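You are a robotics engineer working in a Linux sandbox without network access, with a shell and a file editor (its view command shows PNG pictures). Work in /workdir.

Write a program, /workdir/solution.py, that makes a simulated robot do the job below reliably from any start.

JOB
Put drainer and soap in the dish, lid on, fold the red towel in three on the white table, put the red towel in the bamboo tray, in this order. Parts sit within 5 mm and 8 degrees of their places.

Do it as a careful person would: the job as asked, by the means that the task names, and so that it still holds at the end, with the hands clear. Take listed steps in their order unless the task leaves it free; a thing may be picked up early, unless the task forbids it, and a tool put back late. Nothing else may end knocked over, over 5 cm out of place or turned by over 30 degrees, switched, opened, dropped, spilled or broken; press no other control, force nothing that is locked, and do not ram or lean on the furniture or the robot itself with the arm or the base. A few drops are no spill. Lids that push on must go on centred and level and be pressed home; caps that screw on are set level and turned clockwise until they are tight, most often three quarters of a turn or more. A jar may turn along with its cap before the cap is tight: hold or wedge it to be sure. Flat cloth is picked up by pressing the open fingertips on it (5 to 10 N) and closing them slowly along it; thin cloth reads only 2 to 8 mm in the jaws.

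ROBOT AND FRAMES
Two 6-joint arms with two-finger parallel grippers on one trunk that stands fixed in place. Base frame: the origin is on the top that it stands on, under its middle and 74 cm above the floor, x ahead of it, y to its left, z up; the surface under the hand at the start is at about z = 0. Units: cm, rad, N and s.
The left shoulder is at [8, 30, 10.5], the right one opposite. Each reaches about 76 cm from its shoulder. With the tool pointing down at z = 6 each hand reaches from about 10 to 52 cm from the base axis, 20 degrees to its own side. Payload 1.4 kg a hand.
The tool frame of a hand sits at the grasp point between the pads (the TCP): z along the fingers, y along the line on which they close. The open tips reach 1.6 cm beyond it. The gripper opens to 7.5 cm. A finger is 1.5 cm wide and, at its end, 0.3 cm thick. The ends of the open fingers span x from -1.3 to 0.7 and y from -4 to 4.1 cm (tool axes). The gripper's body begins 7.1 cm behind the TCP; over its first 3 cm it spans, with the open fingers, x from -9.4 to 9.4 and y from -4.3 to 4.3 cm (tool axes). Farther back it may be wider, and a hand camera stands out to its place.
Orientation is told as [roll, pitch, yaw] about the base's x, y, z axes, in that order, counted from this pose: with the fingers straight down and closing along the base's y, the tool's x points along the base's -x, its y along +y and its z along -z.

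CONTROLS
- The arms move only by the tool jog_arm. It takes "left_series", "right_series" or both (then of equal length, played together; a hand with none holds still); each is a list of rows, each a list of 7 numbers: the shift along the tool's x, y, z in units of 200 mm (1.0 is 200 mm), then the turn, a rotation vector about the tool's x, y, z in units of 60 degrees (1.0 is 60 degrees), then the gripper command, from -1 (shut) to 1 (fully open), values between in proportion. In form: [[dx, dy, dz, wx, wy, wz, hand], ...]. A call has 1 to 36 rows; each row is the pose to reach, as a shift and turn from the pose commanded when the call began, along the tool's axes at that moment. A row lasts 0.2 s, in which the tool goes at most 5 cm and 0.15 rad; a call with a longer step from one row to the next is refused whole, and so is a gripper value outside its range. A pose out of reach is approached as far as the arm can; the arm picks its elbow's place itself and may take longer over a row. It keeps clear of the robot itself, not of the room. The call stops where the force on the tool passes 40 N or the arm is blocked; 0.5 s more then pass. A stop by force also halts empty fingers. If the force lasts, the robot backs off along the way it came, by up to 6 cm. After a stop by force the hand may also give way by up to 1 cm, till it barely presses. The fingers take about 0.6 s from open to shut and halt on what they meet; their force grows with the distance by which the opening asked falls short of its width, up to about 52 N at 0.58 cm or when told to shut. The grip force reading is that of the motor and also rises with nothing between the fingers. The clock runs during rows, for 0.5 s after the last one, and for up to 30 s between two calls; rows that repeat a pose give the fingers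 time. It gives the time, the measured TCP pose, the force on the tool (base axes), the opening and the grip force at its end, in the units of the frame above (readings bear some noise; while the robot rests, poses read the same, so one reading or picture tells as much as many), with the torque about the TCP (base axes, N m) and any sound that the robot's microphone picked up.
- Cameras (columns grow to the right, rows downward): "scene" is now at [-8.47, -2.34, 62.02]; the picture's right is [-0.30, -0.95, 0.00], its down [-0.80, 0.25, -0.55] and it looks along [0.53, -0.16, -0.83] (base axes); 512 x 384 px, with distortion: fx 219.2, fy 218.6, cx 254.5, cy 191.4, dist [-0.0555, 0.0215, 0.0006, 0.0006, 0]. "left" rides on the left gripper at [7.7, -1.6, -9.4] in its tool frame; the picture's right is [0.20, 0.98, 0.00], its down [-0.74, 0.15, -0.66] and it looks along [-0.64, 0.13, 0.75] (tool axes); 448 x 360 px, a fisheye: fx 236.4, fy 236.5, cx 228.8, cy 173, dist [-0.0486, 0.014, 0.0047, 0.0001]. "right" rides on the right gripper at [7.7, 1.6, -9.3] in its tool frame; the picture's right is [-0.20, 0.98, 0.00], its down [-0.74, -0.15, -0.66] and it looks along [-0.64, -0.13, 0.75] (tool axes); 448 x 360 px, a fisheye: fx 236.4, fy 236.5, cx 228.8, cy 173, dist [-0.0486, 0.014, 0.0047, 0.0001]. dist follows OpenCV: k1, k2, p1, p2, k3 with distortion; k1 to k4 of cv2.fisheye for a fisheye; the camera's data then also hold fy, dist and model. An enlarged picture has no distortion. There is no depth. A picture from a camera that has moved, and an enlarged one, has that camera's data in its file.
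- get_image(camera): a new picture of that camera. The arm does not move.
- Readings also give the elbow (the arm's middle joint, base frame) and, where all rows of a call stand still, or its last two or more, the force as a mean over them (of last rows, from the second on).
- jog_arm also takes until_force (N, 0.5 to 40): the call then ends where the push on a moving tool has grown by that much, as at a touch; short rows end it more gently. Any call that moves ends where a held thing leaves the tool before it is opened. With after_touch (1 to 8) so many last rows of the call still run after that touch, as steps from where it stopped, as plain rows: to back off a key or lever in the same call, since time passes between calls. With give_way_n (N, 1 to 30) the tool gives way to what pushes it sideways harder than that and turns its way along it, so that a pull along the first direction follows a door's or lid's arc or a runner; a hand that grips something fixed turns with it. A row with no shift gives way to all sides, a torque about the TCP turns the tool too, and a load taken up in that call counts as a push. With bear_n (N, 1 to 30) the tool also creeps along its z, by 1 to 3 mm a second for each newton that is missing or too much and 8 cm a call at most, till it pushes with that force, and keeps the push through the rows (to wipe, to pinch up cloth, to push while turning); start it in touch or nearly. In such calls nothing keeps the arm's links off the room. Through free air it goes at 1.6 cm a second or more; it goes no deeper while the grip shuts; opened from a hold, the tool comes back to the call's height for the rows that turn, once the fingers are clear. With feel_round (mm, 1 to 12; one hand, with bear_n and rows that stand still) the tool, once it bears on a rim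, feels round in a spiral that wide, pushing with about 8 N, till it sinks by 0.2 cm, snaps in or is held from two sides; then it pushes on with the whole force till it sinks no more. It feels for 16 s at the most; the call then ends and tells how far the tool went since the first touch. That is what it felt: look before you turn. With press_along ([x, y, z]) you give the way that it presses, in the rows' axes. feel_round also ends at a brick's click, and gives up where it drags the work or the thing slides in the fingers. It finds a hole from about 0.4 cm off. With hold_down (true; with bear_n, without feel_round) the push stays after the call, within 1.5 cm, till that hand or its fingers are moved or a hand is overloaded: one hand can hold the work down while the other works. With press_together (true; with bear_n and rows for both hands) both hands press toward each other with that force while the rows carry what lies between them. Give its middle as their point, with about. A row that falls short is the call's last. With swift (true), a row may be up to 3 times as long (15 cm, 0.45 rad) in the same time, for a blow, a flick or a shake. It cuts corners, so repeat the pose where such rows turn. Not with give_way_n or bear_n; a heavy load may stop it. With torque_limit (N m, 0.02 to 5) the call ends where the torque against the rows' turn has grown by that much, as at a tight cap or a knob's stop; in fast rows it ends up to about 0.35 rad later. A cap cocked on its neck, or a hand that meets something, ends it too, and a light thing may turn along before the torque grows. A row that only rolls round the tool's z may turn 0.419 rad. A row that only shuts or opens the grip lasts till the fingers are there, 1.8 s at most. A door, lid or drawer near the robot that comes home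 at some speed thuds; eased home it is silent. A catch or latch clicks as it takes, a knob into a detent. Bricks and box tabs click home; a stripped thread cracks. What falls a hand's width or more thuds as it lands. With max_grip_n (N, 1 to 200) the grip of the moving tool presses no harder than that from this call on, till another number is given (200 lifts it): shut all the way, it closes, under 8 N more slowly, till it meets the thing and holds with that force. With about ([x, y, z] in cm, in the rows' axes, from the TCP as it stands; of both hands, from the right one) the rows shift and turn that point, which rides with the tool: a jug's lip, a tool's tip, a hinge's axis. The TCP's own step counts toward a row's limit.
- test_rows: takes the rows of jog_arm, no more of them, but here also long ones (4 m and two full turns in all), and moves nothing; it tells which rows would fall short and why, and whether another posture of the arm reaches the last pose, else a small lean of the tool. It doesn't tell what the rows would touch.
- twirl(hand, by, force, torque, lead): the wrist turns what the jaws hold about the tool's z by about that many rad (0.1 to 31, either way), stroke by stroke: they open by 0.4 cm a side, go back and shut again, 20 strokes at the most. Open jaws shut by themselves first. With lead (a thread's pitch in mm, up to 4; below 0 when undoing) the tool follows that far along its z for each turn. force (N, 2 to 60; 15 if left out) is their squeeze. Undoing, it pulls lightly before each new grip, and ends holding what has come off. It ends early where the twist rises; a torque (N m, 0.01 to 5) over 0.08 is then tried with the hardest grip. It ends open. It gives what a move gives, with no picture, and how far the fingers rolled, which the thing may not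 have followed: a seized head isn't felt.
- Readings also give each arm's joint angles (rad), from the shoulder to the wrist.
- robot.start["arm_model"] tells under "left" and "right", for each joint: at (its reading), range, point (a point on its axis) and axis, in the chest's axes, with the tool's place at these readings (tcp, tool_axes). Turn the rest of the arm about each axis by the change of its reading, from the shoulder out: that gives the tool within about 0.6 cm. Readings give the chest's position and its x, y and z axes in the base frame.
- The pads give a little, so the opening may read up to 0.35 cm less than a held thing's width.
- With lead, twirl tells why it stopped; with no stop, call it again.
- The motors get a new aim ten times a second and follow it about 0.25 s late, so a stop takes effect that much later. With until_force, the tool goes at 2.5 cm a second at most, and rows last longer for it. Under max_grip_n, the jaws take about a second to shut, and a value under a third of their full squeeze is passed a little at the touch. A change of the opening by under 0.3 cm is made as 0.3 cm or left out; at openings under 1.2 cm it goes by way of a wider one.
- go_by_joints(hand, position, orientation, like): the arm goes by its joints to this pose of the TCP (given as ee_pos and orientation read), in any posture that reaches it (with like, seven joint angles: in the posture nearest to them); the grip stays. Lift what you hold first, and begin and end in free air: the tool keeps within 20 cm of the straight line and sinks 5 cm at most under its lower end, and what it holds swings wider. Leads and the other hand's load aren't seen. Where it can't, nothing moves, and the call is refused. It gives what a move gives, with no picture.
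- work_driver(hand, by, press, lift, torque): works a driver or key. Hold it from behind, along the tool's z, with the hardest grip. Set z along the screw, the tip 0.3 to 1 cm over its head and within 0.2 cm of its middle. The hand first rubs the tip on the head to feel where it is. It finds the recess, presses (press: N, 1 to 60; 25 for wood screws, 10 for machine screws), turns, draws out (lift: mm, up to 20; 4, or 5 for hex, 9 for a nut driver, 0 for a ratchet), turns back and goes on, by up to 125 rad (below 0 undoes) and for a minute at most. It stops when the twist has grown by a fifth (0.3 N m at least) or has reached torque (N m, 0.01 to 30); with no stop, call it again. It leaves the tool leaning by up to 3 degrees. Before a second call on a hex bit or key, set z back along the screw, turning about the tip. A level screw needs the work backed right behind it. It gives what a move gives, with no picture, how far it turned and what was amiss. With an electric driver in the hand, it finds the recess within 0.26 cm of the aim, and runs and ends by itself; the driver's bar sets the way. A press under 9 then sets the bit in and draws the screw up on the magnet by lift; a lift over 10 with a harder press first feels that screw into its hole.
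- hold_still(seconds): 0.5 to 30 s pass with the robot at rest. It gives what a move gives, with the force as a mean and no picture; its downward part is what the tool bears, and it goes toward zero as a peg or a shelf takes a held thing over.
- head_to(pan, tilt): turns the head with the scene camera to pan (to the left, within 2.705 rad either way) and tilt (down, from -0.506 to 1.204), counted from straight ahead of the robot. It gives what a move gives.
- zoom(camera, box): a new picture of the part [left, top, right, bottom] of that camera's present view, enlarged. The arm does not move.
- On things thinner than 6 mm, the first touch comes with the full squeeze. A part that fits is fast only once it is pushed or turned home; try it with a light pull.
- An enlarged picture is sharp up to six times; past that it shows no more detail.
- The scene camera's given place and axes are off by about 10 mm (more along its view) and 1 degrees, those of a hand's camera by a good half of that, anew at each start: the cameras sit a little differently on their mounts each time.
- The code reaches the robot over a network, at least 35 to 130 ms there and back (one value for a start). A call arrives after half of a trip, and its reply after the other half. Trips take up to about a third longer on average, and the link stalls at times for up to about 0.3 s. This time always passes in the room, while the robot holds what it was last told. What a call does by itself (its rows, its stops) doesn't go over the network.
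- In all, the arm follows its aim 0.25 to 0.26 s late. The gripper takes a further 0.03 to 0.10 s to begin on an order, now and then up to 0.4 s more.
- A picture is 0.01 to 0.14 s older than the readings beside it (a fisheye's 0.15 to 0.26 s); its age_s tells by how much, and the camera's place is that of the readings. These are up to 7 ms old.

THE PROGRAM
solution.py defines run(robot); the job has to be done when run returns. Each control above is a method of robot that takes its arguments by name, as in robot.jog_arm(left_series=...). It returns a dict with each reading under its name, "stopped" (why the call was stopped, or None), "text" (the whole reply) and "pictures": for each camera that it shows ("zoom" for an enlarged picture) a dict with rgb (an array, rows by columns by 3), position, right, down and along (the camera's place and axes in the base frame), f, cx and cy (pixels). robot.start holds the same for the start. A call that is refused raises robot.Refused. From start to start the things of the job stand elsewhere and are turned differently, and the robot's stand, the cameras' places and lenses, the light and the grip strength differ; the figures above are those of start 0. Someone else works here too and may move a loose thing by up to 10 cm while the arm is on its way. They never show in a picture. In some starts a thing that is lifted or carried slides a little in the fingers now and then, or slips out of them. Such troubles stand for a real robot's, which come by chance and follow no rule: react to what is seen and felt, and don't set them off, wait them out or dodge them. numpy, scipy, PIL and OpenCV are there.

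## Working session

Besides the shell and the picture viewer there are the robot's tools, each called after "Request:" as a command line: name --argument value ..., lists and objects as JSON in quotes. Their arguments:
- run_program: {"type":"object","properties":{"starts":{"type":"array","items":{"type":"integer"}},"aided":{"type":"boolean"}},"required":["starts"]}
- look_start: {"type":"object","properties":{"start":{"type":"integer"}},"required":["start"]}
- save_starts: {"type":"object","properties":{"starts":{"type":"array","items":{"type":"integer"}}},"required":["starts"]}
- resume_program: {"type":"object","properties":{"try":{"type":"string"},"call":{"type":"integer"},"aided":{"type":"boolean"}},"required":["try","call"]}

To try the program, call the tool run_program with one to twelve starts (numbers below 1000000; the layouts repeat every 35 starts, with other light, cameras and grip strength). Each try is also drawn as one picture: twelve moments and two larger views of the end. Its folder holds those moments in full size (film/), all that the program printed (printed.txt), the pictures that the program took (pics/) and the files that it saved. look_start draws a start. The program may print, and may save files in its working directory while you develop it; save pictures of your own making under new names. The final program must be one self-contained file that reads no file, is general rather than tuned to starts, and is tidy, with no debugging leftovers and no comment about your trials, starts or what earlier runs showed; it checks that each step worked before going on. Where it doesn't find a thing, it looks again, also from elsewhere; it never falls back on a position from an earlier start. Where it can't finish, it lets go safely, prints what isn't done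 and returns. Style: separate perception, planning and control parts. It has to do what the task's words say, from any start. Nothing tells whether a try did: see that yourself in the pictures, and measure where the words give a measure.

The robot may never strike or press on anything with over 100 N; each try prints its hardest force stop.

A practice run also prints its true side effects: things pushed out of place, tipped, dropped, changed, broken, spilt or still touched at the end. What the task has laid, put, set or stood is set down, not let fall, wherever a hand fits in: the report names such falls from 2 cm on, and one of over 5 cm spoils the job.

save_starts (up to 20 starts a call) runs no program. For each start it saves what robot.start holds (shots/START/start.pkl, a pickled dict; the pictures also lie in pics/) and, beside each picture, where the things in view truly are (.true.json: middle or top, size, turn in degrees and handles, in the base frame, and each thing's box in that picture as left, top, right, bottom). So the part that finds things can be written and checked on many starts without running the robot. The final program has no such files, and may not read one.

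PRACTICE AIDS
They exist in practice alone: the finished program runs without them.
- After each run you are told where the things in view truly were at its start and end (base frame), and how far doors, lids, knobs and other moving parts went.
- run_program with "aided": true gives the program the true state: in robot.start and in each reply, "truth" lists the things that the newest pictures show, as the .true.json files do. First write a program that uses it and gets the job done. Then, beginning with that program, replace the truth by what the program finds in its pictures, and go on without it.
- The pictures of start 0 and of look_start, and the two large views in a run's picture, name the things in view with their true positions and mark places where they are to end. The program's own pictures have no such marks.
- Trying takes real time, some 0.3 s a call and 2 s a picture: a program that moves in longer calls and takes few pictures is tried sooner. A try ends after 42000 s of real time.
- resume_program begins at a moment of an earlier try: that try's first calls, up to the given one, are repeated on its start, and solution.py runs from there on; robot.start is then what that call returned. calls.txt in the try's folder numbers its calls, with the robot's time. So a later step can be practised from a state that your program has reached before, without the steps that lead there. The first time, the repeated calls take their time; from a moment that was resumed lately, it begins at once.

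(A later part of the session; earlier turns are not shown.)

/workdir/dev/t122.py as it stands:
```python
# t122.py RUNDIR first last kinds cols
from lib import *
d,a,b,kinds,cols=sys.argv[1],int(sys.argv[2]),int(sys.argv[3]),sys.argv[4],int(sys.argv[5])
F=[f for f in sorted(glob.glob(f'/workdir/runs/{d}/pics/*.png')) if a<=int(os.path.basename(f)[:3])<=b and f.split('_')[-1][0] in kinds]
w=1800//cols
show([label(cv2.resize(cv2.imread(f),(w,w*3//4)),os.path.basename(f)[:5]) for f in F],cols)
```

```bash
cd /workdir/dev; cat src/54_plan_towel.py
```

```text
# ======================================================================================================================
# Planning: handling the towel
# ======================================================================================================================
# The hands work abreast along the heading of a site. A stroke is a list of legs, each played without a stop, and a leg
# is a list of marks (ahead, height) for the fingertips.

@dataclass(frozen=True)
class Nip:
    """A way of pinching an edge of the cloth, `inset` from its corner, which may stand up by as much as `rise`.

    The outer finger leans down and lands `beyond` the edge; the hand moves inward by `slide`, presses and shuts. The
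    jaws then read at least `thickness`.
    """
    opening: float = 4.8
    beyond: float = 1.0
    lean: float = 0.09
    inset: float = 0.0
    rise: float = 0.0
    slide: float = 0.0
    press: float = 10.0
    thickness: float = 0.15

    @property
    def depth(self):
        return self.opening / 2 * np.cos(self.lean) - self.beyond

    @property
    def height(self):
        return self.opening / 2 * np.sin(self.lean)


AT_CORNER = Nip(beyond=1.1, inset=2.0, rise=4.0)
AT_EDGE = Nip(inset=1.6)
AT_STACK = Nip(opening=7.0, beyond=1.3, lean=0.27, rise=3.6, slide=4.0, press=8.0, thickness=0.6)
SPREAD_HALF, FOLD_HALF = WIDTH / 2 - AT_CORNER.inset + 1.1, WIDTH / 2 - AT_EDGE.inset - 0.2
CARRY_HALF = -11.5
LAID, LIFTED, CLOTH_HOVER = 2.3, 4.0, 6.5

SPREAD = [[(-6, 38)], [(3, 47.5)], [(-2, 42.5), (-13, 36.5), (-26, 23), (-23, 5)]]
TOUCH_DOWN = [[(-4.5, 46.5)], [(-1.5, 43), (9, 40.2), (15, 36)]]
FIRST_LAYER = [[(14.3, 30.4)]]
ZIGZAG = [[(10.3, 28.7), (-3.7, 14.7)], [(2.0, 13.9), (6.3, 12.0), (9.5, 8.8), (11.8, 3.1)]]
FOLD = TOUCH_DOWN + FIRST_LAYER + ZIGZAG
LAY_IN = [[(3, 20)], [(-7.5, 15.5)], [(-5.2, 12), (-1.8, 9.2), (2.5, 7)]]
TUG = [[(-8, 38)], [(4, 51)], [(-1, 45), (-26, 15), (-27, 5)]]
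SPREAD_ENDS = [SPREAD[1][0], *SPREAD[2][-2:]]

FLIPS, TILTS = np.array([-np.pi / 2, np.pi / 2]), np.arange(-0.7, 0.71, 0.1)
SITES = every(range(10, 62, 2), range(-30, 42, 2), np.radians(range(-70, 71, 10)))
RANKS = [0, 3, 10, 30, 60]  # which of the sites, sorted by cost, are worked out in full
SWINGS = every(np.arange(-2.04, 2.1, 0.12), np.arange(-0.9, 0.91, 0.15), np.arange(-0.8, 0.81, 0.2))
SWUNG = turn_about(2, SWINGS[:, 2]) @ turn_about(0, SWINGS[:, 1]) @ turn_about(1, SWINGS[:, 0])
FEW_SWINGS = np.all(np.abs(wrap(SWINGS, np.array([0.36, 0.3, 0.4]))) < 0.01, 1) & (np.abs(SWINGS[:, 1:]).max(1) < 0.7)
# The cost of swinging the tool about the held edge, about the line of travel and about the vertical.
LOOSE, HANGING = np.array([0.01, 0.1, 0.1]), np.array([0.01, 0.6, 0.3])
LANDING, REACHING = np.array([3.0, 5.0, 5.0]), np.array([0.6, 5.0, 5.0])


@dataclass
class Pinch:
    """Where a hand takes the cloth, and the tool's orientation: as it is there, and as it is to be in a site's axes.

    The floor is the table's height by that hand's readings.
    """
    corner: Corner
    spot: np.ndarray
    outward: float
    rot: np.ndarray
    grip: np.ndarray
    nip: Nip
    cost: float
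    floor: float = 0.0

    def shifted(self, by):
        return replace(self, corner=replace(self.corner, tip=self.corner.tip + by), spot=self.spot + by)

    def upright(self):
        return replace(self, rot=turn_about(2, self.outward) @ self.grip)


@dataclass
class Hold:
    """Cloth in the hands: each tool's orientation in a site's axes, and how far to the site's left the left hand is.

    The rest tells how freely the tools may swing on the way and at its end, and how far they may twist the held edge.
    """
    grips: dict
    half: float
    hanging: np.ndarray
    landing: np.ndarray
    most_twist: float = np.inf

    def turned_round(self):
        """The same hold, told for a site that heads the other way."""
        grips = {hand: turn_about(2, np.pi) @ grip for hand, grip in self.grips.items()}
        return replace(self, grips=grips, half=-self.half)


def rigid_things(scene, without=(), kind=Obstacles):
    return kind(replace(scene, cloth=np.zeros((0, 3))), without)


def pinch_costs(hand, spots, outward, nip, obstacles):
    """For places and the headings of the outer finger: the tool's possible orientations, and how awkward each is."""
    flips, tilts = every(FLIPS, TILTS).T
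    rots = (turn_about(2, outward) @ turn_about(1, nip.lean))[..., None, :, :] @ tool_axes(flips, tilts)
    tcps = tcp_for(at_height(spots, nip.height)[..., None, :], rots)
    gaps = obstacles.clearance(hand, (tcps, rots), nip.opening)
    if nip.slide:
        slid = tcps + at_height(-nip.slide * direction(outward), 0.0)[..., None, :]
        gaps = np.minimum(gaps, obstacles.clearance(hand, (slid, rots), nip.opening, room=0.03))
    allowed = (gaps > 0.8) & (pose_room(hand, tcps + 2.5 * UP, rots) > 0.03)
    cost = 0.5 * np.abs(tilts) + 2 * tilts ** 2 + 0.25 * hinge(4 - gaps) + 0.6 * hinge(2.5 - gaps)
    cost += 3 * hinge(0.25 - pose_room(hand, tcps, rots))
    for farther in (1.0, 2.2):
        cost += 0.3 * falls_short(hand, (tcps, rots), farther, 2.0)
    return rots, np.where(allowed, cost, np.inf)


def strain(hand, sites, marks, half, grips, stiffness):
    """For each site, how far the tool has to swing from its grip to get to these marks."""
    rots = turn_about(2, sites[:, 2])[:, None] @ SWUNG[FEW_SWINGS] @ grips[..., None, :, :]
    total = 0.0
    for ahead, height in marks:
        tips = at_height(at_site(sites, ahead, SIDE[hand] * half), height)
        room = pose_room(hand, tcp_for(tips[:, None], rots), rots)
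        total += (SWINGS[FEW_SWINGS] ** 2 @ stiffness + 2 * hinge(0.25 - room) + 20 * (room < 0.08)).min(1)
        total += sum(0.15 * hinge(19 - distance(tips, arm_base(either))) for either in HANDS)
    return total


def steer(hand, start, tips, yaws, hold, obstacles, others):
    """Poses along a path of the fingertips that keep the arm in reach and clear, and that turn smoothly; or None."""
    layers, last, total = [], inverse(hand, *start)[None], np.zeros(1)
    last_turn = Rotation.from_matrix(start[1]).as_quat()[None]
    stiffness, allowed = [hold.hanging] * (len(tips) - 1) + [hold.landing], np.hypot(*SWINGS[:, 1:].T) < hold.most_twist
    for tip, yaw, weights, other in zip(tips, yaws, stiffness, others):
        options, cost = turn_about(2, yaw) @ SWUNG[allowed] @ hold.grips[hand], SWINGS[allowed] ** 2 @ weights
        joints = inverse(hand, tcp_for(tip, options), options)
        keep = np.flatnonzero(joint_room(joints) > 0.08)
        keep = keep[np.argsort(cost[keep])[:500]]
        centres, radii = spheres = arm_spheres(hand, joints[keep])
        gaps = [own_gap(spheres) - 1.5, sphere_gap(spheres, other) - 2.5, (centres[:, 9:-6, 2] - radii[9:-6]).min(-1),
                obstacles.gap(centres[:, 9:-6], radii[9:-6])]
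        cost[keep] += 0.04 * hinge(3 - gaps[-1])
        keep = keep[np.min(gaps, 0) > 1.0]
        if not len(keep):
            return None
        turn = Rotation.from_matrix(options[keep]).as_quat()
        through = total + (2 * np.arccos(np.clip(np.abs(turn @ last_turn.T), 0, 1))) ** 2
        through[np.abs(joints[keep, None] - last).max(-1) > 1.3] = np.inf
        total, last, last_turn = through.min(1) + cost[keep], joints[keep], turn
        layers.append((options[keep], through.argmin(1)))
    pick, chosen = total.argmin(), []
    for options, came_from in reversed(layers):
        chosen.append(options[pick])
        pick = came_from[pick]
    return [(tcp_for(tip, rot), rot) for tip, rot in zip(tips, reversed(chosen))] if np.isfinite(total.min()) else None


def plan_stroke(hold, poses, yaw, site, stroke, obstacles):
    """For each leg of a stroke, the paths of the hands, which start at these poses and with this heading; or None."""
    tips = np.array([tip_of(poses[hand]) for hand in hold.grips])
    last = np.array([*tips.mean(0)[:2], yaw, np.sign(hold.half) * distance(tips[0], tips[-1]) / 2, tips[:, 2].max()])
    legs = []
    for marks in stroke:
        stations = [last] + [np.array([*at_site(site, ahead, 0), site[2], hold.half, z]) for ahead, z in marks]
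        change = stations[1] - last
        if change[4] > 12:
            stations.insert(1, last + change * [0.3, 0.3, 0.4, 0.4, max(0.42, 13 / change[4])])
        steps = np.linalg.norm(np.diff(stations, axis=0) * [1, 1, 14, 1, 1], axis=1)
        legs.append(resample(stations, (steps / 4).astype(int) + 1))
        last = stations[-1]
    stations, paths = np.concatenate(legs), {}
    for hand in hold.grips:
        other = other_hand(hand)
        if other in paths:
            others = [arm_spheres(other, inverse(other, *pose)) for pose in paths[other]]
        else:
            joints = OUT_OF_THE_WAY if other in hold.grips else inverse(other, *poses[other])
            others = [arm_spheres(other, joints)] * len(stations)
        tips = at_height(at_site(stations, 0, SIDE[hand] * stations[:, 3]), stations[:, 4])
        paths[hand] = steer(hand, poses[hand], tips, stations[:, 2], hold, obstacles, others)
        if paths[hand] is None:
            return None
    ends = np.cumsum([0] + [len(leg) for leg in legs])
    return [{hand: path[first:last] for hand, path in paths.items()} for first, last in zip(ends, ends[1:])]


def floor_room(scene, sites, near, far, only=None):
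    """For each site, the free table round a towel that lies from `near` to `far`; or only its gap to one thing."""
    ahead, across = every(np.linspace(near, far, 4), np.linspace(-WIDTH / 2, WIDTH / 2, 6)).T
    points = at_site(sites[:, None], ahead, across)
    obstacles = rigid_things(scene, [shape for shape in scene.poses if only and shape is not only])
    room = obstacles.gap(at_height(points, -20.0), np.zeros(len(ahead)))
    return room if only else np.minimum(room, np.minimum(body_gap(points), table_margin(scene.table, points)).min(-1))


def reach_guess(sites, marks):
    """A quick measure of how far sites are out of both arms' easy reach."""
    reaches = np.array([distance(at_site(sites, ahead, SIDE[hand] * FOLD_HALF), arm_base(hand))
                        for hand in HANDS for ahead in marks])
    return 0.1 * hinge(reaches - 48).max(0) + hinge(reaches - 60).max(0) + 0.3 * hinge(19 - reaches).max(0)


def spread_sites(scene):
    """Sites for spreading the towel with its far edge there, the best first."""
    cost = reach_guess(SITES, (0, -24)) + 0.3 * SITES[:, 2] ** 2 + (distance(SITES, (48, 0)) / 30) ** 2
    sites, cost = SITES[cost < 4], cost[cost < 4]
    room = floor_room(scene, sites, -12, 3)
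    cost += 0.2 * hinge(3 - room) + 0.6 * hinge(1 - room) + 0.1 * hinge(-floor_room(scene, sites, -30, -12))
    room = floor_room(scene, sites, -32, -12, DISH)
    cost += 0.3 * hinge(1.5 - room) + hinge(-1 - room) + 0.15 * hinge(1 - floor_room(scene, sites, 3, 8, DISH))
    sites, cost = sites[np.argsort(cost)[:250]], np.sort(cost)[:250]
    for hand in HANDS:
        for ahead in (-3, 0, 3):
            spots = at_site(sites, ahead - AT_EDGE.depth, SIDE[hand] * FOLD_HALF)
            cost += np.minimum(pinch_costs(hand, spots, sites[:, 2], AT_EDGE, rigid_things(scene))[1].min(-1), 5) / 3
        cost += strain(hand, sites, SPREAD_ENDS, SPREAD_HALF, tool_axes(0.0), LOOSE)
    note('spread site', sites[cost.argmin()], cost.min())
    return sites[np.argsort(cost)]


def fold_sites(scene, grips, near):
    """Sites for folding the towel with its lowest edge there, the best first."""
    cost = reach_guess(SITES, (13, -3)) + 0.3 * SITES[:, 2] ** 2 + (distance(SITES, near) / 30) ** 2
    cost += 5 * hinge(np.abs(wrap(SITES[:, 2] - heading(SITES[:, :2] + (8, 0)))) - 1.0)
    sites, cost = SITES[cost < 4], cost[cost < 4]
    room = floor_room(scene, sites, -2, 18)
    cost += 0.25 * hinge(3 - room) + hinge(1 - room) + 0.2 * hinge(-floor_room(scene, sites, -6, -2))
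    sites, cost = sites[np.argsort(cost)[:1800:3]], np.sort(cost)[:1800:3]
    cost += np.minimum(cost_after_fold(scene, sites, 1.5), 12) / 2
    sites, cost = sites[np.argsort(cost)[:250]], np.sort(cost)[:250]
    for hand, grip in grips.items():
        cost += strain(hand, sites, [TOUCH_DOWN[0][0], (17, 35), (-5, 13)], FOLD_HALF, grip, HANGING)
        cost += strain(hand, sites, [(10, 2.6), (14, 2.6)], FOLD_HALF, grip, LANDING) / 2
    note('fold site', sites[cost.argmin()], cost.min())
    return sites[np.argsort(cost)]


def hover_pose(hand, pinch, height):
    joints = reaching(hand, (tcp_for(at_height(pinch.spot, pinch.floor + height), pinch.rot), pinch.rot), 0.5)
    if joints is None:
        raise Failed(f"the {hand} hand cannot reach the towel")
    return forward(hand, joints)


def looking_pose(hand, pinch):
    """The pose, with the opening, from which the hand takes its last look."""
    return (*hover_pose(hand, pinch, 3.0 + pinch.nip.rise / 2), pinch.nip.opening)


def holding_pose(hand, pinch, height):
    """The pose at this height over the place where the fingers shut."""
    return hover_pose(hand, pinch.shifted(-pinch.nip.slide * direction(pinch.outward)), height)


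def finger_height(pose, pinch):
    return fingertips(pose, pinch.nip.opening)[:, 2].min()


def slid_under(hand, pinch, touching):
    """The pose in which the outer finger, which touches the table, has slid inward."""
    goal = holding_pose(hand, pinch, 0.0)
    return raised(goal, finger_height(touching, pinch) - finger_height(goal, pinch))


def withdrawal(hand, pose, yaw, onward, obstacles):
    """A hand's way out of the cloth.

    It goes onward while the fingers open, the lower one keeping its height, then back and up, as steeply as it takes to
    keep clear of things.
    """
    def way_back(rise):
        return [within_reach(hand, (position + step + by * unit(rise * UP - rot[:, 2]), rot)) for by in (2.4, 4.8, 7)]

    def room(way):
        return np.minimum(obstacles.clearance(hand, map(np.array, zip(*way)), 0.0, room=0.0), 2.0).sum()

    position, rot = pose
    step = onward * rot[:, 1] * np.sign(rot[:2, 1] @ direction(yaw))
    step[2] = hinge(-step[2])
    opening = [within_reach(hand, (position + share * step, rot)) for share in (0.1, 0.45, 0.8, 1, 1, 1)]
    return opening + max(map(way_back, (0.3, 0.8, 2.0, 20.0)), key=room)


def ranked_pinches(hand, corner, side, nip, obstacles, askew=np.zeros(1), later=lambda grips: 0.0):
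    """Ways to take an edge at its left (side 1) or right (-1) end, seen from within, or between (0); the best first.

    The fingers may be turned toward the corner by the angles `askew`; `later` tells the cost of going on with a grip.
    """
    outward = corner.inward + np.pi - side * np.pi / 4
    spot = at_site(np.append(corner.tip, outward), -nip.depth, -side * nip.inset)
    rots, costs = pinch_costs(hand, spot, outward + side * askew, nip, obstacles)
    grips = turn_about(2, np.pi * (side == -SIDE[hand])) @ turn_about(1, -nip.lean) @ turn_about(2, -outward) @ rots
    rots, grips, costs = rots.reshape(-1, 3, 3), grips.reshape(-1, 3, 3), (costs + 1.5 * askew[:, None] ** 2).ravel()
    costs += later(grips)
    return [Pinch(corner, spot, outward, rots[k], grips[k], nip, costs[k])
            for k in np.argsort(costs)[:70] if np.isfinite(costs[k])]


def best_pair(lefts, rights):
    """The best pinches of both hands with which the arms keep clear of each other, or None."""
    if not lefts or not rights:
        return None
    left, right = (arm_spheres(hand, [inverse(hand, *hover_pose(hand, pinch, 2.0)) for pinch in pinches], OPEN)
                   for hand, pinches in zip(HANDS, (lefts, rights)))
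    gaps = sphere_gap((left[0][:, None], left[1]), right)
    costs = np.add.outer(*([pinch.cost for pinch in pinches] for pinches in (lefts, rights))) + 0.8 * hinge(4.5 - gaps)
    first, second = np.unravel_index(np.where(gaps > 2.5, costs, np.inf).argmin(), gaps.shape)
    return dict(left=lefts[first], right=rights[second]) if gaps.max() > 2.5 else None


@dataclass
class Move:
    """The hands, abreast of heading `yaw`, take the towel by these pinches and lay it down at a site by a stroke."""
    pinches: dict
    yaw: float
    hold: Hold
    site: np.ndarray
    stroke: list


def first_workable(scene, pinches, yaw, hold, sites, stroke):
    """Yields the move to the first of these sites that the arms can get to, if there is one."""
    poses = {hand: holding_pose(hand, pinches[hand], LIFTED) if hand in pinches else forward(hand, PARKED)
             for hand in HANDS}
    for site in sites:
        if plan_stroke(hold, poses, yaw, site, stroke, rigid_things(scene)):
            yield Move(pinches, yaw, hold, site, stroke)
            return


def grips_of(pinches):
    return {hand: pinch.grip for hand, pinch in pinches.items()}


def corner_pinches(hand, corner, side, site, obstacles):
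    """Ways to take a corner from which the hand can go on to spread the towel at this site."""
    def later(grips):
        return strain(hand, site[None], SPREAD_ENDS, SPREAD_HALF, grips, LOOSE)

    return ranked_pinches(hand, corner, side, AT_CORNER, obstacles, np.radians([-15, 0, 15, 30, 45]), later)


def abreast(pinches):
    return site_between(*(pinches[hand].spot for hand in HANDS))[2]


def plan_spreads(edges, scene, slack=np.inf):
    """Yields moves that lift the towel by both ends of one of these edges and lay it down with its other end flat.

    Each hand draws the edge out by `slack` at the most.
    """
    def awkwardness(pair):
        return sum(pinch.cost for pinch in pair.values()) + 2 * abs(abreast(pair) - sites[0, 2] - 0.2)

    sites, obstacles = spread_sites(scene)[RANKS], rigid_things(scene, kind=OpenTrayObstacles)
    for first, second in edges[:3]:
        pairs = [best_pair(*(corner_pinches(hand, *end, sites[0], obstacles) for hand, end in zip(HANDS, ends)))
                 for ends in itertools.permutations([(first, -1), (second, 1)])]
        for pinches in sorted(filter(None, pairs), key=awkwardness):
            half = min(distance(*(pinch.spot for pinch in pinches.values())) / 2 + slack, SPREAD_HALF)
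            hold = Hold(grips_of(pinches), half, LOOSE, LOOSE)
            yield from first_workable(scene, pinches, abreast(pinches), hold, sites, SPREAD)


def plan_tugs(corners, scene):
    """Yields moves that lift the towel by one of these corners and draw it out, so that it comes to lie anew."""
    sites, obstacles = spread_sites(scene)[RANKS[::2]], rigid_things(scene, kind=OpenTrayObstacles)
    options = [(hand, pinch) for corner in corners for hand in HANDS for side in (-1, 1)
               for pinch in corner_pinches(hand, corner, side, sites[0], obstacles)[:1]]
    for hand, pinch in sorted(options, key=lambda option: option[1].cost - 3 * option[1].corner.quality)[:4]:
        hold = Hold({hand: pinch.grip}, 0.0, LOOSE, LOOSE)
        yield from first_workable(scene, {hand: pinch}, sites[0, 2], hold, sites, TUG)


def plan_folds(towel, scene):
    """Yields moves that lift the towel by a short edge that lies open and lay it down in three layers."""
    for right, left in towel.open_edges():
        edge = site_between(left.tip, right.tip)
        corners = replace(left, inward=edge[2] - 0.75 * np.pi), replace(right, inward=edge[2] + 0.75 * np.pi)
        options = [ranked_pinches(hand, corner, SIDE[hand], AT_EDGE, rigid_things(scene))
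                   for hand, corner in zip(HANDS, corners)]
        pinches = abs(edge[2]) < 1.5 and best_pair(*options)
        if pinches:
            hold = Hold(grips_of(pinches), FOLD_HALF, HANGING, LANDING)
            sites = fold_sites(scene, hold.grips, at_site(edge, -22, 0))[RANKS]
            yield from first_workable(scene, pinches, edge[2], hold, sites, FOLD)
```

```bash
cd /workdir/dev; cat src/30_control.py src/50_plan.py src/70_run.py
```

```text
# ======================================================================================================================
# Control
# ======================================================================================================================

class Arms:
    """Moves the arms along paths of poses and keeps track of the pose and opening that each one was last told."""

    ROWS, ROW_SHIFT, ROW_TURN = 36, 4.9, 0.147
    SWING = np.array([0.7, 1, 1, 1, 1, 0.7])

    def __init__(self, robot):
        self.robot = robot
        self.reading = robot.start
        self.aim = {hand: self.pose(hand) for hand in HANDS}
        self.opening = {hand: OPEN if self.width(hand) > 1 else 0.0 for hand in HANDS}
        self.unsure = set()  # the hands whose command is known only from their readings

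    def pose(self, hand):
        turned = Rotation.from_euler("xyz", self.reading[f"{hand}_orientation"]).as_matrix()
        return np.array(self.reading[f"{hand}_ee_pos"], float), turned @ DOWN

    def joints(self, hand):
        return np.delete(self.reading[f"{hand}_joint angles"], 2)

    def width(self, hand):
        return self.reading[f"{hand}_width"]

    def squeezes(self, hand):
        """Whether the fingers press on something thicker than cloth."""
        return self.width(hand) > 1.0 and self.reading[f"{hand}_gripper_force"] > 1.5

    def call(self, control, **arguments):
        try:
            reply = getattr(self.robot, control)(**arguments)
        except self.robot.Refused as reason:
            raise Failed(f"the robot refused {control}: {reason}") from reason
        if "left_ee_pos" in reply:
            self.reading = reply
        return reply

    def steps(self, paths, shift, turn):
        """Cuts paths of equal length into rows that both hands can play together."""
        rows = {hand: [] for hand in paths}
        last = {hand: (*self.aim[hand], self.opening[hand]) for hand in paths}
        for points in zip(*paths.values()):
            goals = {hand: (np.asarray(p[0], float), p[1], p[2] if len(p) > 2 else last[hand][2])
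                     for hand, p in zip(paths, points)}
            count = max(max(np.linalg.norm(goal[0] - last[hand][0]) / shift,
                            np.linalg.norm(rotation_vector(last[hand][1].T @ goal[1])) / turn, 1)
                        for hand, goal in goals.items())
            count = int(np.ceil(count))
            for hand, goal in goals.items():
                rows[hand] += [(*blend(last[hand], goal, (k + 1) / count), goal[2]) for k in range(count)]
            last = goals
        return rows

    def eased(self, hand, rows):
        """The rows with a start and a stop that take one swing of the hanging towel, and so don't set it swinging."""
        rows = [(*self.aim[hand], rows[0][2])] + rows
        progress = np.cumsum(np.convolve(np.ones(len(rows) - 1), self.SWING / self.SWING.sum()))
        index = np.minimum(progress.astype(int), len(rows) - 2)
        return [(*blend(rows[k], rows[k + 1], share), rows[k + 1][2]) for k, share in zip(index, progress - index)]

    def follow(self, paths, shift=ROW_SHIFT, turn=ROW_TURN, ease=False, **options):
        """Plays paths of (position, rotation[, opening]); tells whether the hands got to their ends."""
        rows = self.steps(paths, shift, turn)
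        if ease:
            rows = {hand: self.eased(hand, series) for hand, series in rows.items()}
        for _ in range(8):
            done = self.jog({hand: series[:self.ROWS] for hand, series in rows.items()}, **options)
            rows = self.steps({hand: series[done:] for hand, series in rows.items()}, self.ROW_SHIFT, self.ROW_TURN)
            if not done or not any(rows.values()):
                return done > 0
        return False

    def jog(self, rows, **options):
        """Plays one call, which ends where a row falls short. Gives the number of rows played; 0 after a mishap."""
        before = {hand: self.joints(hand) for hand in rows}
        series = {f"{hand}_series": [self.encode(hand, *row) for row in rows[hand]] for hand in rows}
        reply = self.call("jog_arm", **series, **options)
        short = re.search(r"out of reach.*?row (\d+)", reply["text"])
        done = int(short[1]) if short else max(map(len, rows.values()))
        for hand, path in rows.items():
            self.aim[hand], self.opening[hand] = path[done - 1][:2], path[0 if reply["stopped"] else done - 1][2]
            if reply["stopped"] or f"{hand} hand out of reach" in reply["text"]:
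                self.resync(hand, [before[hand], self.joints(hand)])
        miss = max(np.linalg.norm(self.aim[hand][0] - path[done - 1][0]) for hand, path in rows.items())
        return 0 if reply["stopped"] or miss > 2.5 else done

    def encode(self, hand, position, rot, opening):
        start, axes = self.aim[hand]
        row = [*(axes.T @ (position - start) / 20), *(rotation_vector(axes.T @ rot) / (np.pi / 3)),
               np.clip(2 * opening / OPEN - 1, -1, 1)]
        return [float(value) for value in row]

    def resync(self, hand, way):
        """Works out the command from the readings: having come this way, each joint trails it by its friction."""
        lead = np.zeros(6)
        for step in np.diff(way, axis=0):
            lead = np.clip(lead + step, -DEAD_BAND, DEAD_BAND)
        self.aim[hand] = forward(hand, self.joints(hand) + lead)
        self.unsure.add(hand)

    def check_aim(self, hand):
        """A hand that rests in free air is where it was told to be."""
        if np.linalg.norm(self.aim[hand][0] - self.pose(hand)[0]) > 2.5:
            note('LAG', hand, self.aim[hand][0] - self.pose(hand)[0])
            self.resync(hand, [self.joints(hand)])

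    def go(self, goals, **options):
        return self.follow({hand: [goal] for hand, goal in goals.items()}, **options)

    def set_jaws(self, hands, opening, **options):
        return self.go({hand: (*self.aim[hand], opening) for hand in hands}, **options)

    def overshoot(self, hand, pose):
        """The command that brings the readings to this pose in spite of the joints' friction."""
        joints = reaching(hand, pose, 0.16)
        if joints is None:
            raise Failed(f"the {hand} hand cannot reach its aim")
        return (*forward(hand, joints + DEAD_BAND * np.clip((joints - self.joints(hand)) / 0.004, -1, 1)), *pose[2:])

    def leading(self, hand, path):
        """The commands that keep the readings on a path of poses in spite of the joints' friction."""
        commands, last = [], self.joints(hand)
        lead = np.nan_to_num(inverse(hand, *self.aim[hand]) - last)
        for joints in (inverse(hand, *pose) for pose in path):
            lead, last = np.clip(lead + DEAD_BAND * (joints - last) / 0.004, -DEAD_BAND, DEAD_BAND), joints
            commands.append(forward(hand, joints + lead))
        return commands

    def track(self, paths, **options):
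        """Like `follow`, with the readings, rather than the command, on the paths."""
        return self.follow({hand: self.leading(hand, path) for hand, path in paths.items()}, **options)

    def settle(self, goals, shift=2.0, **options):
        """A short, straight move that ends with the readings, rather than the command, at the goals."""
        return self.go({hand: self.overshoot(hand, goal) for hand, goal in goals.items()}, shift=shift, **options)

    def approach(self, hand, goal, trim, shift=1.0):
        """One of a series of short moves in free air. `trim` makes up for earlier misses; gives the next trim."""
        self.settle({hand: (goal[0] + trim, *goal[1:])}, shift)
        return np.clip(trim + 0.45 * (goal[0] - self.pose(hand)[0]), -0.5, 0.5)

    def insist(self, hand, goal):
        """Makes up for the joints' give under a steady load, by commanding them on by what they lag."""
        for _ in range(3):
            lag = np.clip(np.nan_to_num(inverse(hand, *goal) - self.joints(hand)), -0.09, 0.09)
            joints = within_limits(inverse(hand, *self.aim[hand]) + lag, 0.02)
            if np.all(np.abs(lag) < DEAD_BAND + 0.008) or joint_room(joints) < 0:
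                return
            if not self.go({hand: forward(hand, joints)}, shift=1.0, turn=0.04):
                return

    def coax(self, hand, goal, way):
        """Eases fingers that stick on the table on to their goal, which lies this way."""
        for _ in range(4):
            if (tip_of(goal) - tip_of(self.pose(hand)))[:2] @ way < 0.7:
                return
            note('coax', hand, (tip_of(goal) - tip_of(self.pose(hand)))[:2] @ way, self.reading[hand + '_wrist_force'])
            position, rot = self.aim[hand]
            self.go({hand: within_reach(hand, (position + at_height(0.4 * way, 0.15), rot))})


# ======================================================================================================================
# Planning
# ======================================================================================================================

class Obstacles:
    """What stands on the table, as upright blocks: x, y, yaw, half length, half width, corner radius and height."""

    def __init__(self, scene, without=()):
        rows = [(*xy, 0, 6, 6, 6, 12) for xy in scene.clutter]
        rows += [(x, y, 0, 1.3, 1.3, 1.3, z) for x, y, z in scene.cloth]
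        rows += [row for shape, pose in scene.poses.items() if shape not in without for row in self.body(shape, pose)]
        self.blocks = np.array([*rows, self.wall(scene)], float)

    def body(self, shape, pose):
        x, y, z = pose[0]
        return [(x, y, yaw_of(pose), *shape.half, 0.2 * shape.half.min(), z + shape.points[:, 2].max()),
                (x, y, 0, 1, 1, 1, z + shape.height)]

    @staticmethod
    def wall(scene):
        """The block of the wall at the tray's end of the table."""
        middle, along = scene.table[0][:2], scene.table[1][:2, 0]
        along = along * np.sign(along @ (scene.poses[TRAY][0][:2] - middle) if TRAY in scene.poses else along[1])
        return (*(middle + along * (TABLE_HALF[0] + 50)), heading(along), 51, 150, 1, 200)

    def gap(self, centres, radii):
        """The least gap between the blocks and a set of spheres, or each of an array of such sets."""
        x, y, yaw, half_length, half_width, radius, height = self.blocks.T
        dx, dy = centres[..., :1] - x, centres[..., 1:2] - y
        along = np.abs(dx * np.cos(yaw) + dy * np.sin(yaw)) - half_length + radius
        across = np.abs(dy * np.cos(yaw) - dx * np.sin(yaw)) - half_width + radius
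        side = np.hypot(np.maximum(along, 0), np.maximum(across, 0)) + np.minimum(np.maximum(along, across), 0) - radius
        top = centres[..., 2:] - height
        apart = np.hypot(np.maximum(side, 0), np.maximum(top, 0)) + np.minimum(np.maximum(side, top), 0)
        return (apart.min(-1) - radii).min(-1)

    def arm_gap(self, hand, joints, opening):
        """The least gap between an arm and the blocks, the robot itself or, but for the fingers, the table."""
        centres, radii = arm_spheres(hand, joints, opening)
        table = (centres[..., 7:-6, 2] - radii[7:-6]).min(-1)
        return np.minimum(np.minimum(self.gap(centres[..., 7:, :], radii[7:]), table), own_gap((centres, radii)))

    def clearance(self, hand, poses, opening, room=0.08):
        """The arm's least gap for each of an array of tool poses; negative for those that are out of reach."""
        joints = inverse(hand, *poses)
        in_reach, gaps = joint_room(joints) > room, np.full(joints.shape[:-1], -1.0)
        gaps[in_reach] = self.arm_gap(hand, joints[in_reach], opening)
        return gaps


class OpenTrayObstacles(Obstacles):
    """The same for fingers that may reach into the tray, of which only the rim counts."""

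    def body(self, shape, pose):
        if shape is not TRAY:
            return super().body(shape, pose)
        return [(*placed(at_height(side * RIM_HALF * axis, 0.0), pose)[:2], yaw_of(pose), *TRAY.half - RIM_HALF * axis,
                 0.1, TRAY.height) for axis in np.eye(2) for side in (-1, 1)]


def other_hand(hand):
    return HANDS[1 - HANDS.index(hand)]


RAISED = np.array([PARKED[1:5], [0.0, 1.45, 1.2, np.pi / 2], [0.45, 1.1, 0.95, np.pi / 2]])


def joint_path(hand, start, goal, opening, obstacles, other):
    """The shortest roomy one of a few ways through free air, else the roomiest, as a row of joint angles; or None."""
    def vias(joints):
        above = [reaching(hand, raised(forward(hand, joints), by), 0.6) for by in (5, 12)]
        return [via for via in above if via is not None] + [np.array([joints[0], *high, joints[5]]) for high in RAISED]

    ways = [[start, *first, *second, goal] for first in [[], *zip(vias(start))] for second in [[], *zip(vias(goal))]]
    best = (-2.0, None)
    for way in sorted(ways, key=lambda way: np.linalg.norm(np.diff(way, axis=0), axis=1).sum()):
        path = np.vstack([start, resample(way, (np.abs(np.diff(way, axis=0)).max(1) / 0.04).astype(int) + 1)])
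        spheres = arm_spheres(hand, path, opening)
        tips = spheres[0][:, -2:]
        gaps = np.min([obstacles.arm_gap(hand, path, opening), sphere_gap(spheres, other) - 2, tips[..., 2].min(1)], 0)
        gone = np.append(0, np.cumsum(np.linalg.norm(np.diff(tips[:, 0], axis=0), axis=1)))
        wanted = np.minimum(np.minimum(gaps[0] + 0.15 * gone, gaps[-1] + 0.15 * (gone[-1] - gone)) - 0.4, 2.5)
        best = max(best, ((gaps - wanted).min(), path), key=lambda option: option[0])
        if best[0] >= 0:
            break
    return best[1]


def rows_needed(hand, path):
    """For each point of a path of joint angles, how many rows it takes to get there."""
    tcps, rots = forward(hand, path)
    turns = np.linalg.norm(rotation_vector(np.swapaxes(rots[:-1], 1, 2) @ rots[1:]), axis=1)
    shifts = np.linalg.norm(np.diff(tcps, axis=0), axis=1)
    return np.append(0, np.cumsum(np.maximum(np.maximum(turns / Arms.ROW_TURN, shifts / Arms.ROW_SHIFT), 1e-6))) * 1.06


def spread_over(hand, path, count):
    """So many points of a path of joint angles, equally far apart in rows."""
    rows = rows_needed(hand, path)
    return np.stack([np.interp(np.linspace(0, rows[-1], count + 1)[1:], rows, column) for column in path.T], 1)


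def resample(corners, counts):
    """Points along a polyline, so many to each leg; the first corner is left out."""
    corners = np.array(corners, float)
    return np.concatenate([np.linspace(a, b, n + 1)[1:] for a, b, n in zip(corners, corners[1:], counts)])


# ======================================================================================================================
# The job as a whole
# ======================================================================================================================

class Job:
    """Takes the steps in their order and tells what is left undone."""

    def __init__(self, robot):
        self.place = Workplace(robot)
        self.undone = []

    def attempt(self, step, what):
        try:
            step()
        except Failed as reason:
            self.undone.append(f"{what}: {reason}")
            return False
        return True

    def run(self):
        if not self.attempt(self.place.begin, "the whole job"):
            return self.undone
        if self.attempt(self.assemble_dish, "the soap dish, and so the towel"):
            lid = self.place.scene.poses[LID]
            self.attempt(self.put_towel_away, "the towel")
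            self.attempt(partial(self.check_lid, lid), "the soap dish")
        self.attempt(self.place.park, "drawing the hands back")
        return self.undone

    def assemble_dish(self):
        self.place.survey(THINGS)
        Assembly(self.place).run()
        note('PARTS', [truth_error(s) for s in Assembly.ORDER])

    def put_towel_away(self):
        sliding = Sliding(self.place)
        folding = Folding(self.place, sliding)
        for _ in range(2):
            try:
                folding.run()
            finally:
                self.attempt(sliding.put_back, "putting the tray back")
            if folding.stowed(folding.look()):
                return
        raise Failed("it does not stay folded in the tray")

    def check_lid(self, seated):
        """If the lid is not where it was put on, sees whether the dish went with it, and else puts it on again."""
        scene, assembly = self.place.scene, Assembly(self.place)
        self.place.survey((LID,))
        if distance(scene.poses[LID][0], seated[0]) > 2.0:
            self.place.survey((LID, DISH))
            scene.poses.update({shape: scene.seat(shape) for shape in (DRAINER, SOAP)})
            if not assembly.still_seated(LID):
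                assembly.run(seated=2)


def run(robot):
    undone = Job(robot).run()
    note('END', undone)
    print("Not done: " + "; ".join(undone) + "." if undone else "The job is done.")
```

```bash
cd /workdir/dev; python3 t122.py 109_start680 149 254 lrsz 7
```

```text
(no output)
```

View /workdir/dev/t.png

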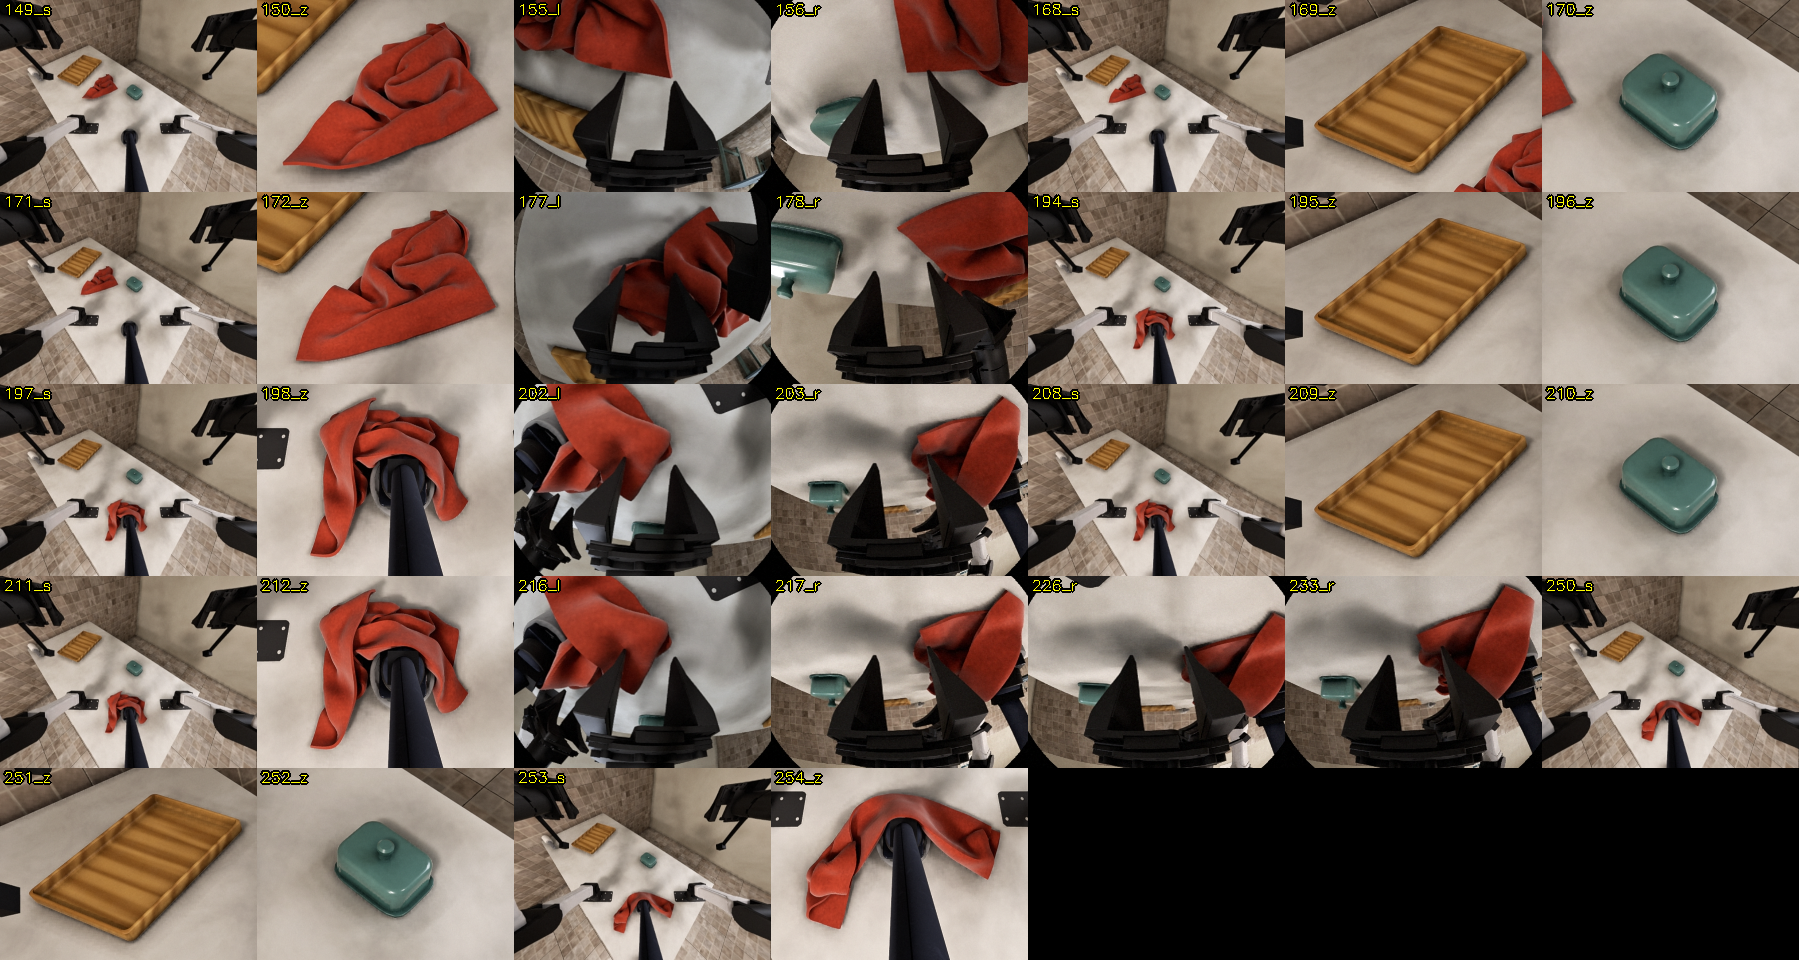

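```bash
cd /workdir/dev; cat mk.sh; ls; sed -n 125,150p ../runs/109_start680/calls.txt
```

```text
#!/bin/bash
cd /workdir; cat dev/src/*.py dev/spy.py $(for x in "$@"; do echo dev/exp/$x.py; done) > solution.py && python3 -m py_compile solution.py
grep -ohE "^(def|class) \w+" dev/src/*.py | cut -d' ' -f2 | sort | uniq -d | sed 's/^/DUPLICATE /'
askew.pkl
cmp.py
exp
fake.py
final.py
final_045.py
final_052.py
final_078.py
final_100.py
final_103.py
final_109.py
hand_020_0.pkl
hand_020_1.pkl
hand_020_2.pkl
heaps.pkl
hlib.py
k0.py
lag.pkl
lag2.pkl
lag3.pkl
last.sh
lib.py
m_new.pkl
m_old.pkl
maps.py
mk.sh
ov.pkl
rel.sh
replay.py
rims.pkl
rlib.py
row.py
s1.py
sheet.py
sheet0.png
sheet1.png
sheet2.png
sheet3.png
spy.py
src
src_022
src_023
src_028
src_030
src_031
src_033
src_034
src_035
src_036
src_037
src_041
src_043
src_044
src_049
src_052
src_077
src_099
src_100
src_103
src_107
stub3.py
sub.py
sum.sh
t.png
t1.py
t10.py
t100.py
t101.py
t102.py
t103.py
t104.py
t105.py
t106.py
t107.py
t108.py
t109.py
t11.py
t110.py
t111.py
t112.py
t113.py
t114.py
t12.py
t120.py
t121.py
t122.py
t123.py
t124.py
t125.py
t126.py
t127.py
t128.py
t129.py
t13.py
t130.py
t131.py
t132.py
t133.py
t134.py
t135.py
t136.py
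t137.py
t138.py
t139.py
t14.py
t15.py
t16.py
t17.py
t18.py
t19.py
t2.png
t2.py
t20.py
t21.py
t22.py
t23.py
t24.py
t25.py
t26.py
t27.py
t28.py
t29.py
t3.py
t30.py
t31.py
t32.py
t33.py
t34.py
t35.py
t36.py
t37.py
t38.py
t39.py
t4.py
t40.py
t41.py
t42.py
t43.py
t44.py
t45.py
t46.py
t47.py
t48.py
t49.py
t5.py
t50.py
t51.py
t52.py
t53.py
t54.py
t55.py
t56.py
t57.py
t58.py
t59.py
t6.py
t60.py
t61.py
t62.py
t63.py
t64.py
t65.py
t654.png
t66.py
t67.py
t68.py
t69.py
t7.py
t70.py
t71.py
t72.py
t73.py
t74.py
t75.py
t76.py
t77.py
t78.py
t79.py
t8.py
t80.py
t81.py
t82.py
t83.py
t84.py
t85.py
t86.py
t87.py
t88.py
t89.py
t9.py
t90.py
t91.py
t92.py
t93.py
t94.py
t95.py
t96.py
t97.py
t98.py
t99.py
ta.png
tangles.pkl
tb.png
tc.png
tidy1.py
tile.py
unused.py
var.sh
125 105.3 s jog_arm
126 105.3 s get_image
127 105.4 s zoom
128 105.5 s zoom
129 105.7 s get_image
130 105.8 s zoom
131 106.7 s jog_arm
132 106.7 s get_image
133 106.8 s zoom
134 107.0 s zoom
135 107.1 s get_image
136 107.2 s zoom
137 114.3 s jog_arm
138 117.9 s jog_arm
139 119.4 s jog_arm
140 119.4 s get_image
141 119.5 s get_image
142 120.6 s jog_arm
143 123.5 s jog_arm
144 124.9 s jog_arm
145 126.4 s jog_arm
146 130.4 s jog_arm
147 133.0 s jog_arm
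148 136.2 s jog_arm
149 140.0 s jog_arm
150 140.0 s get_image
```

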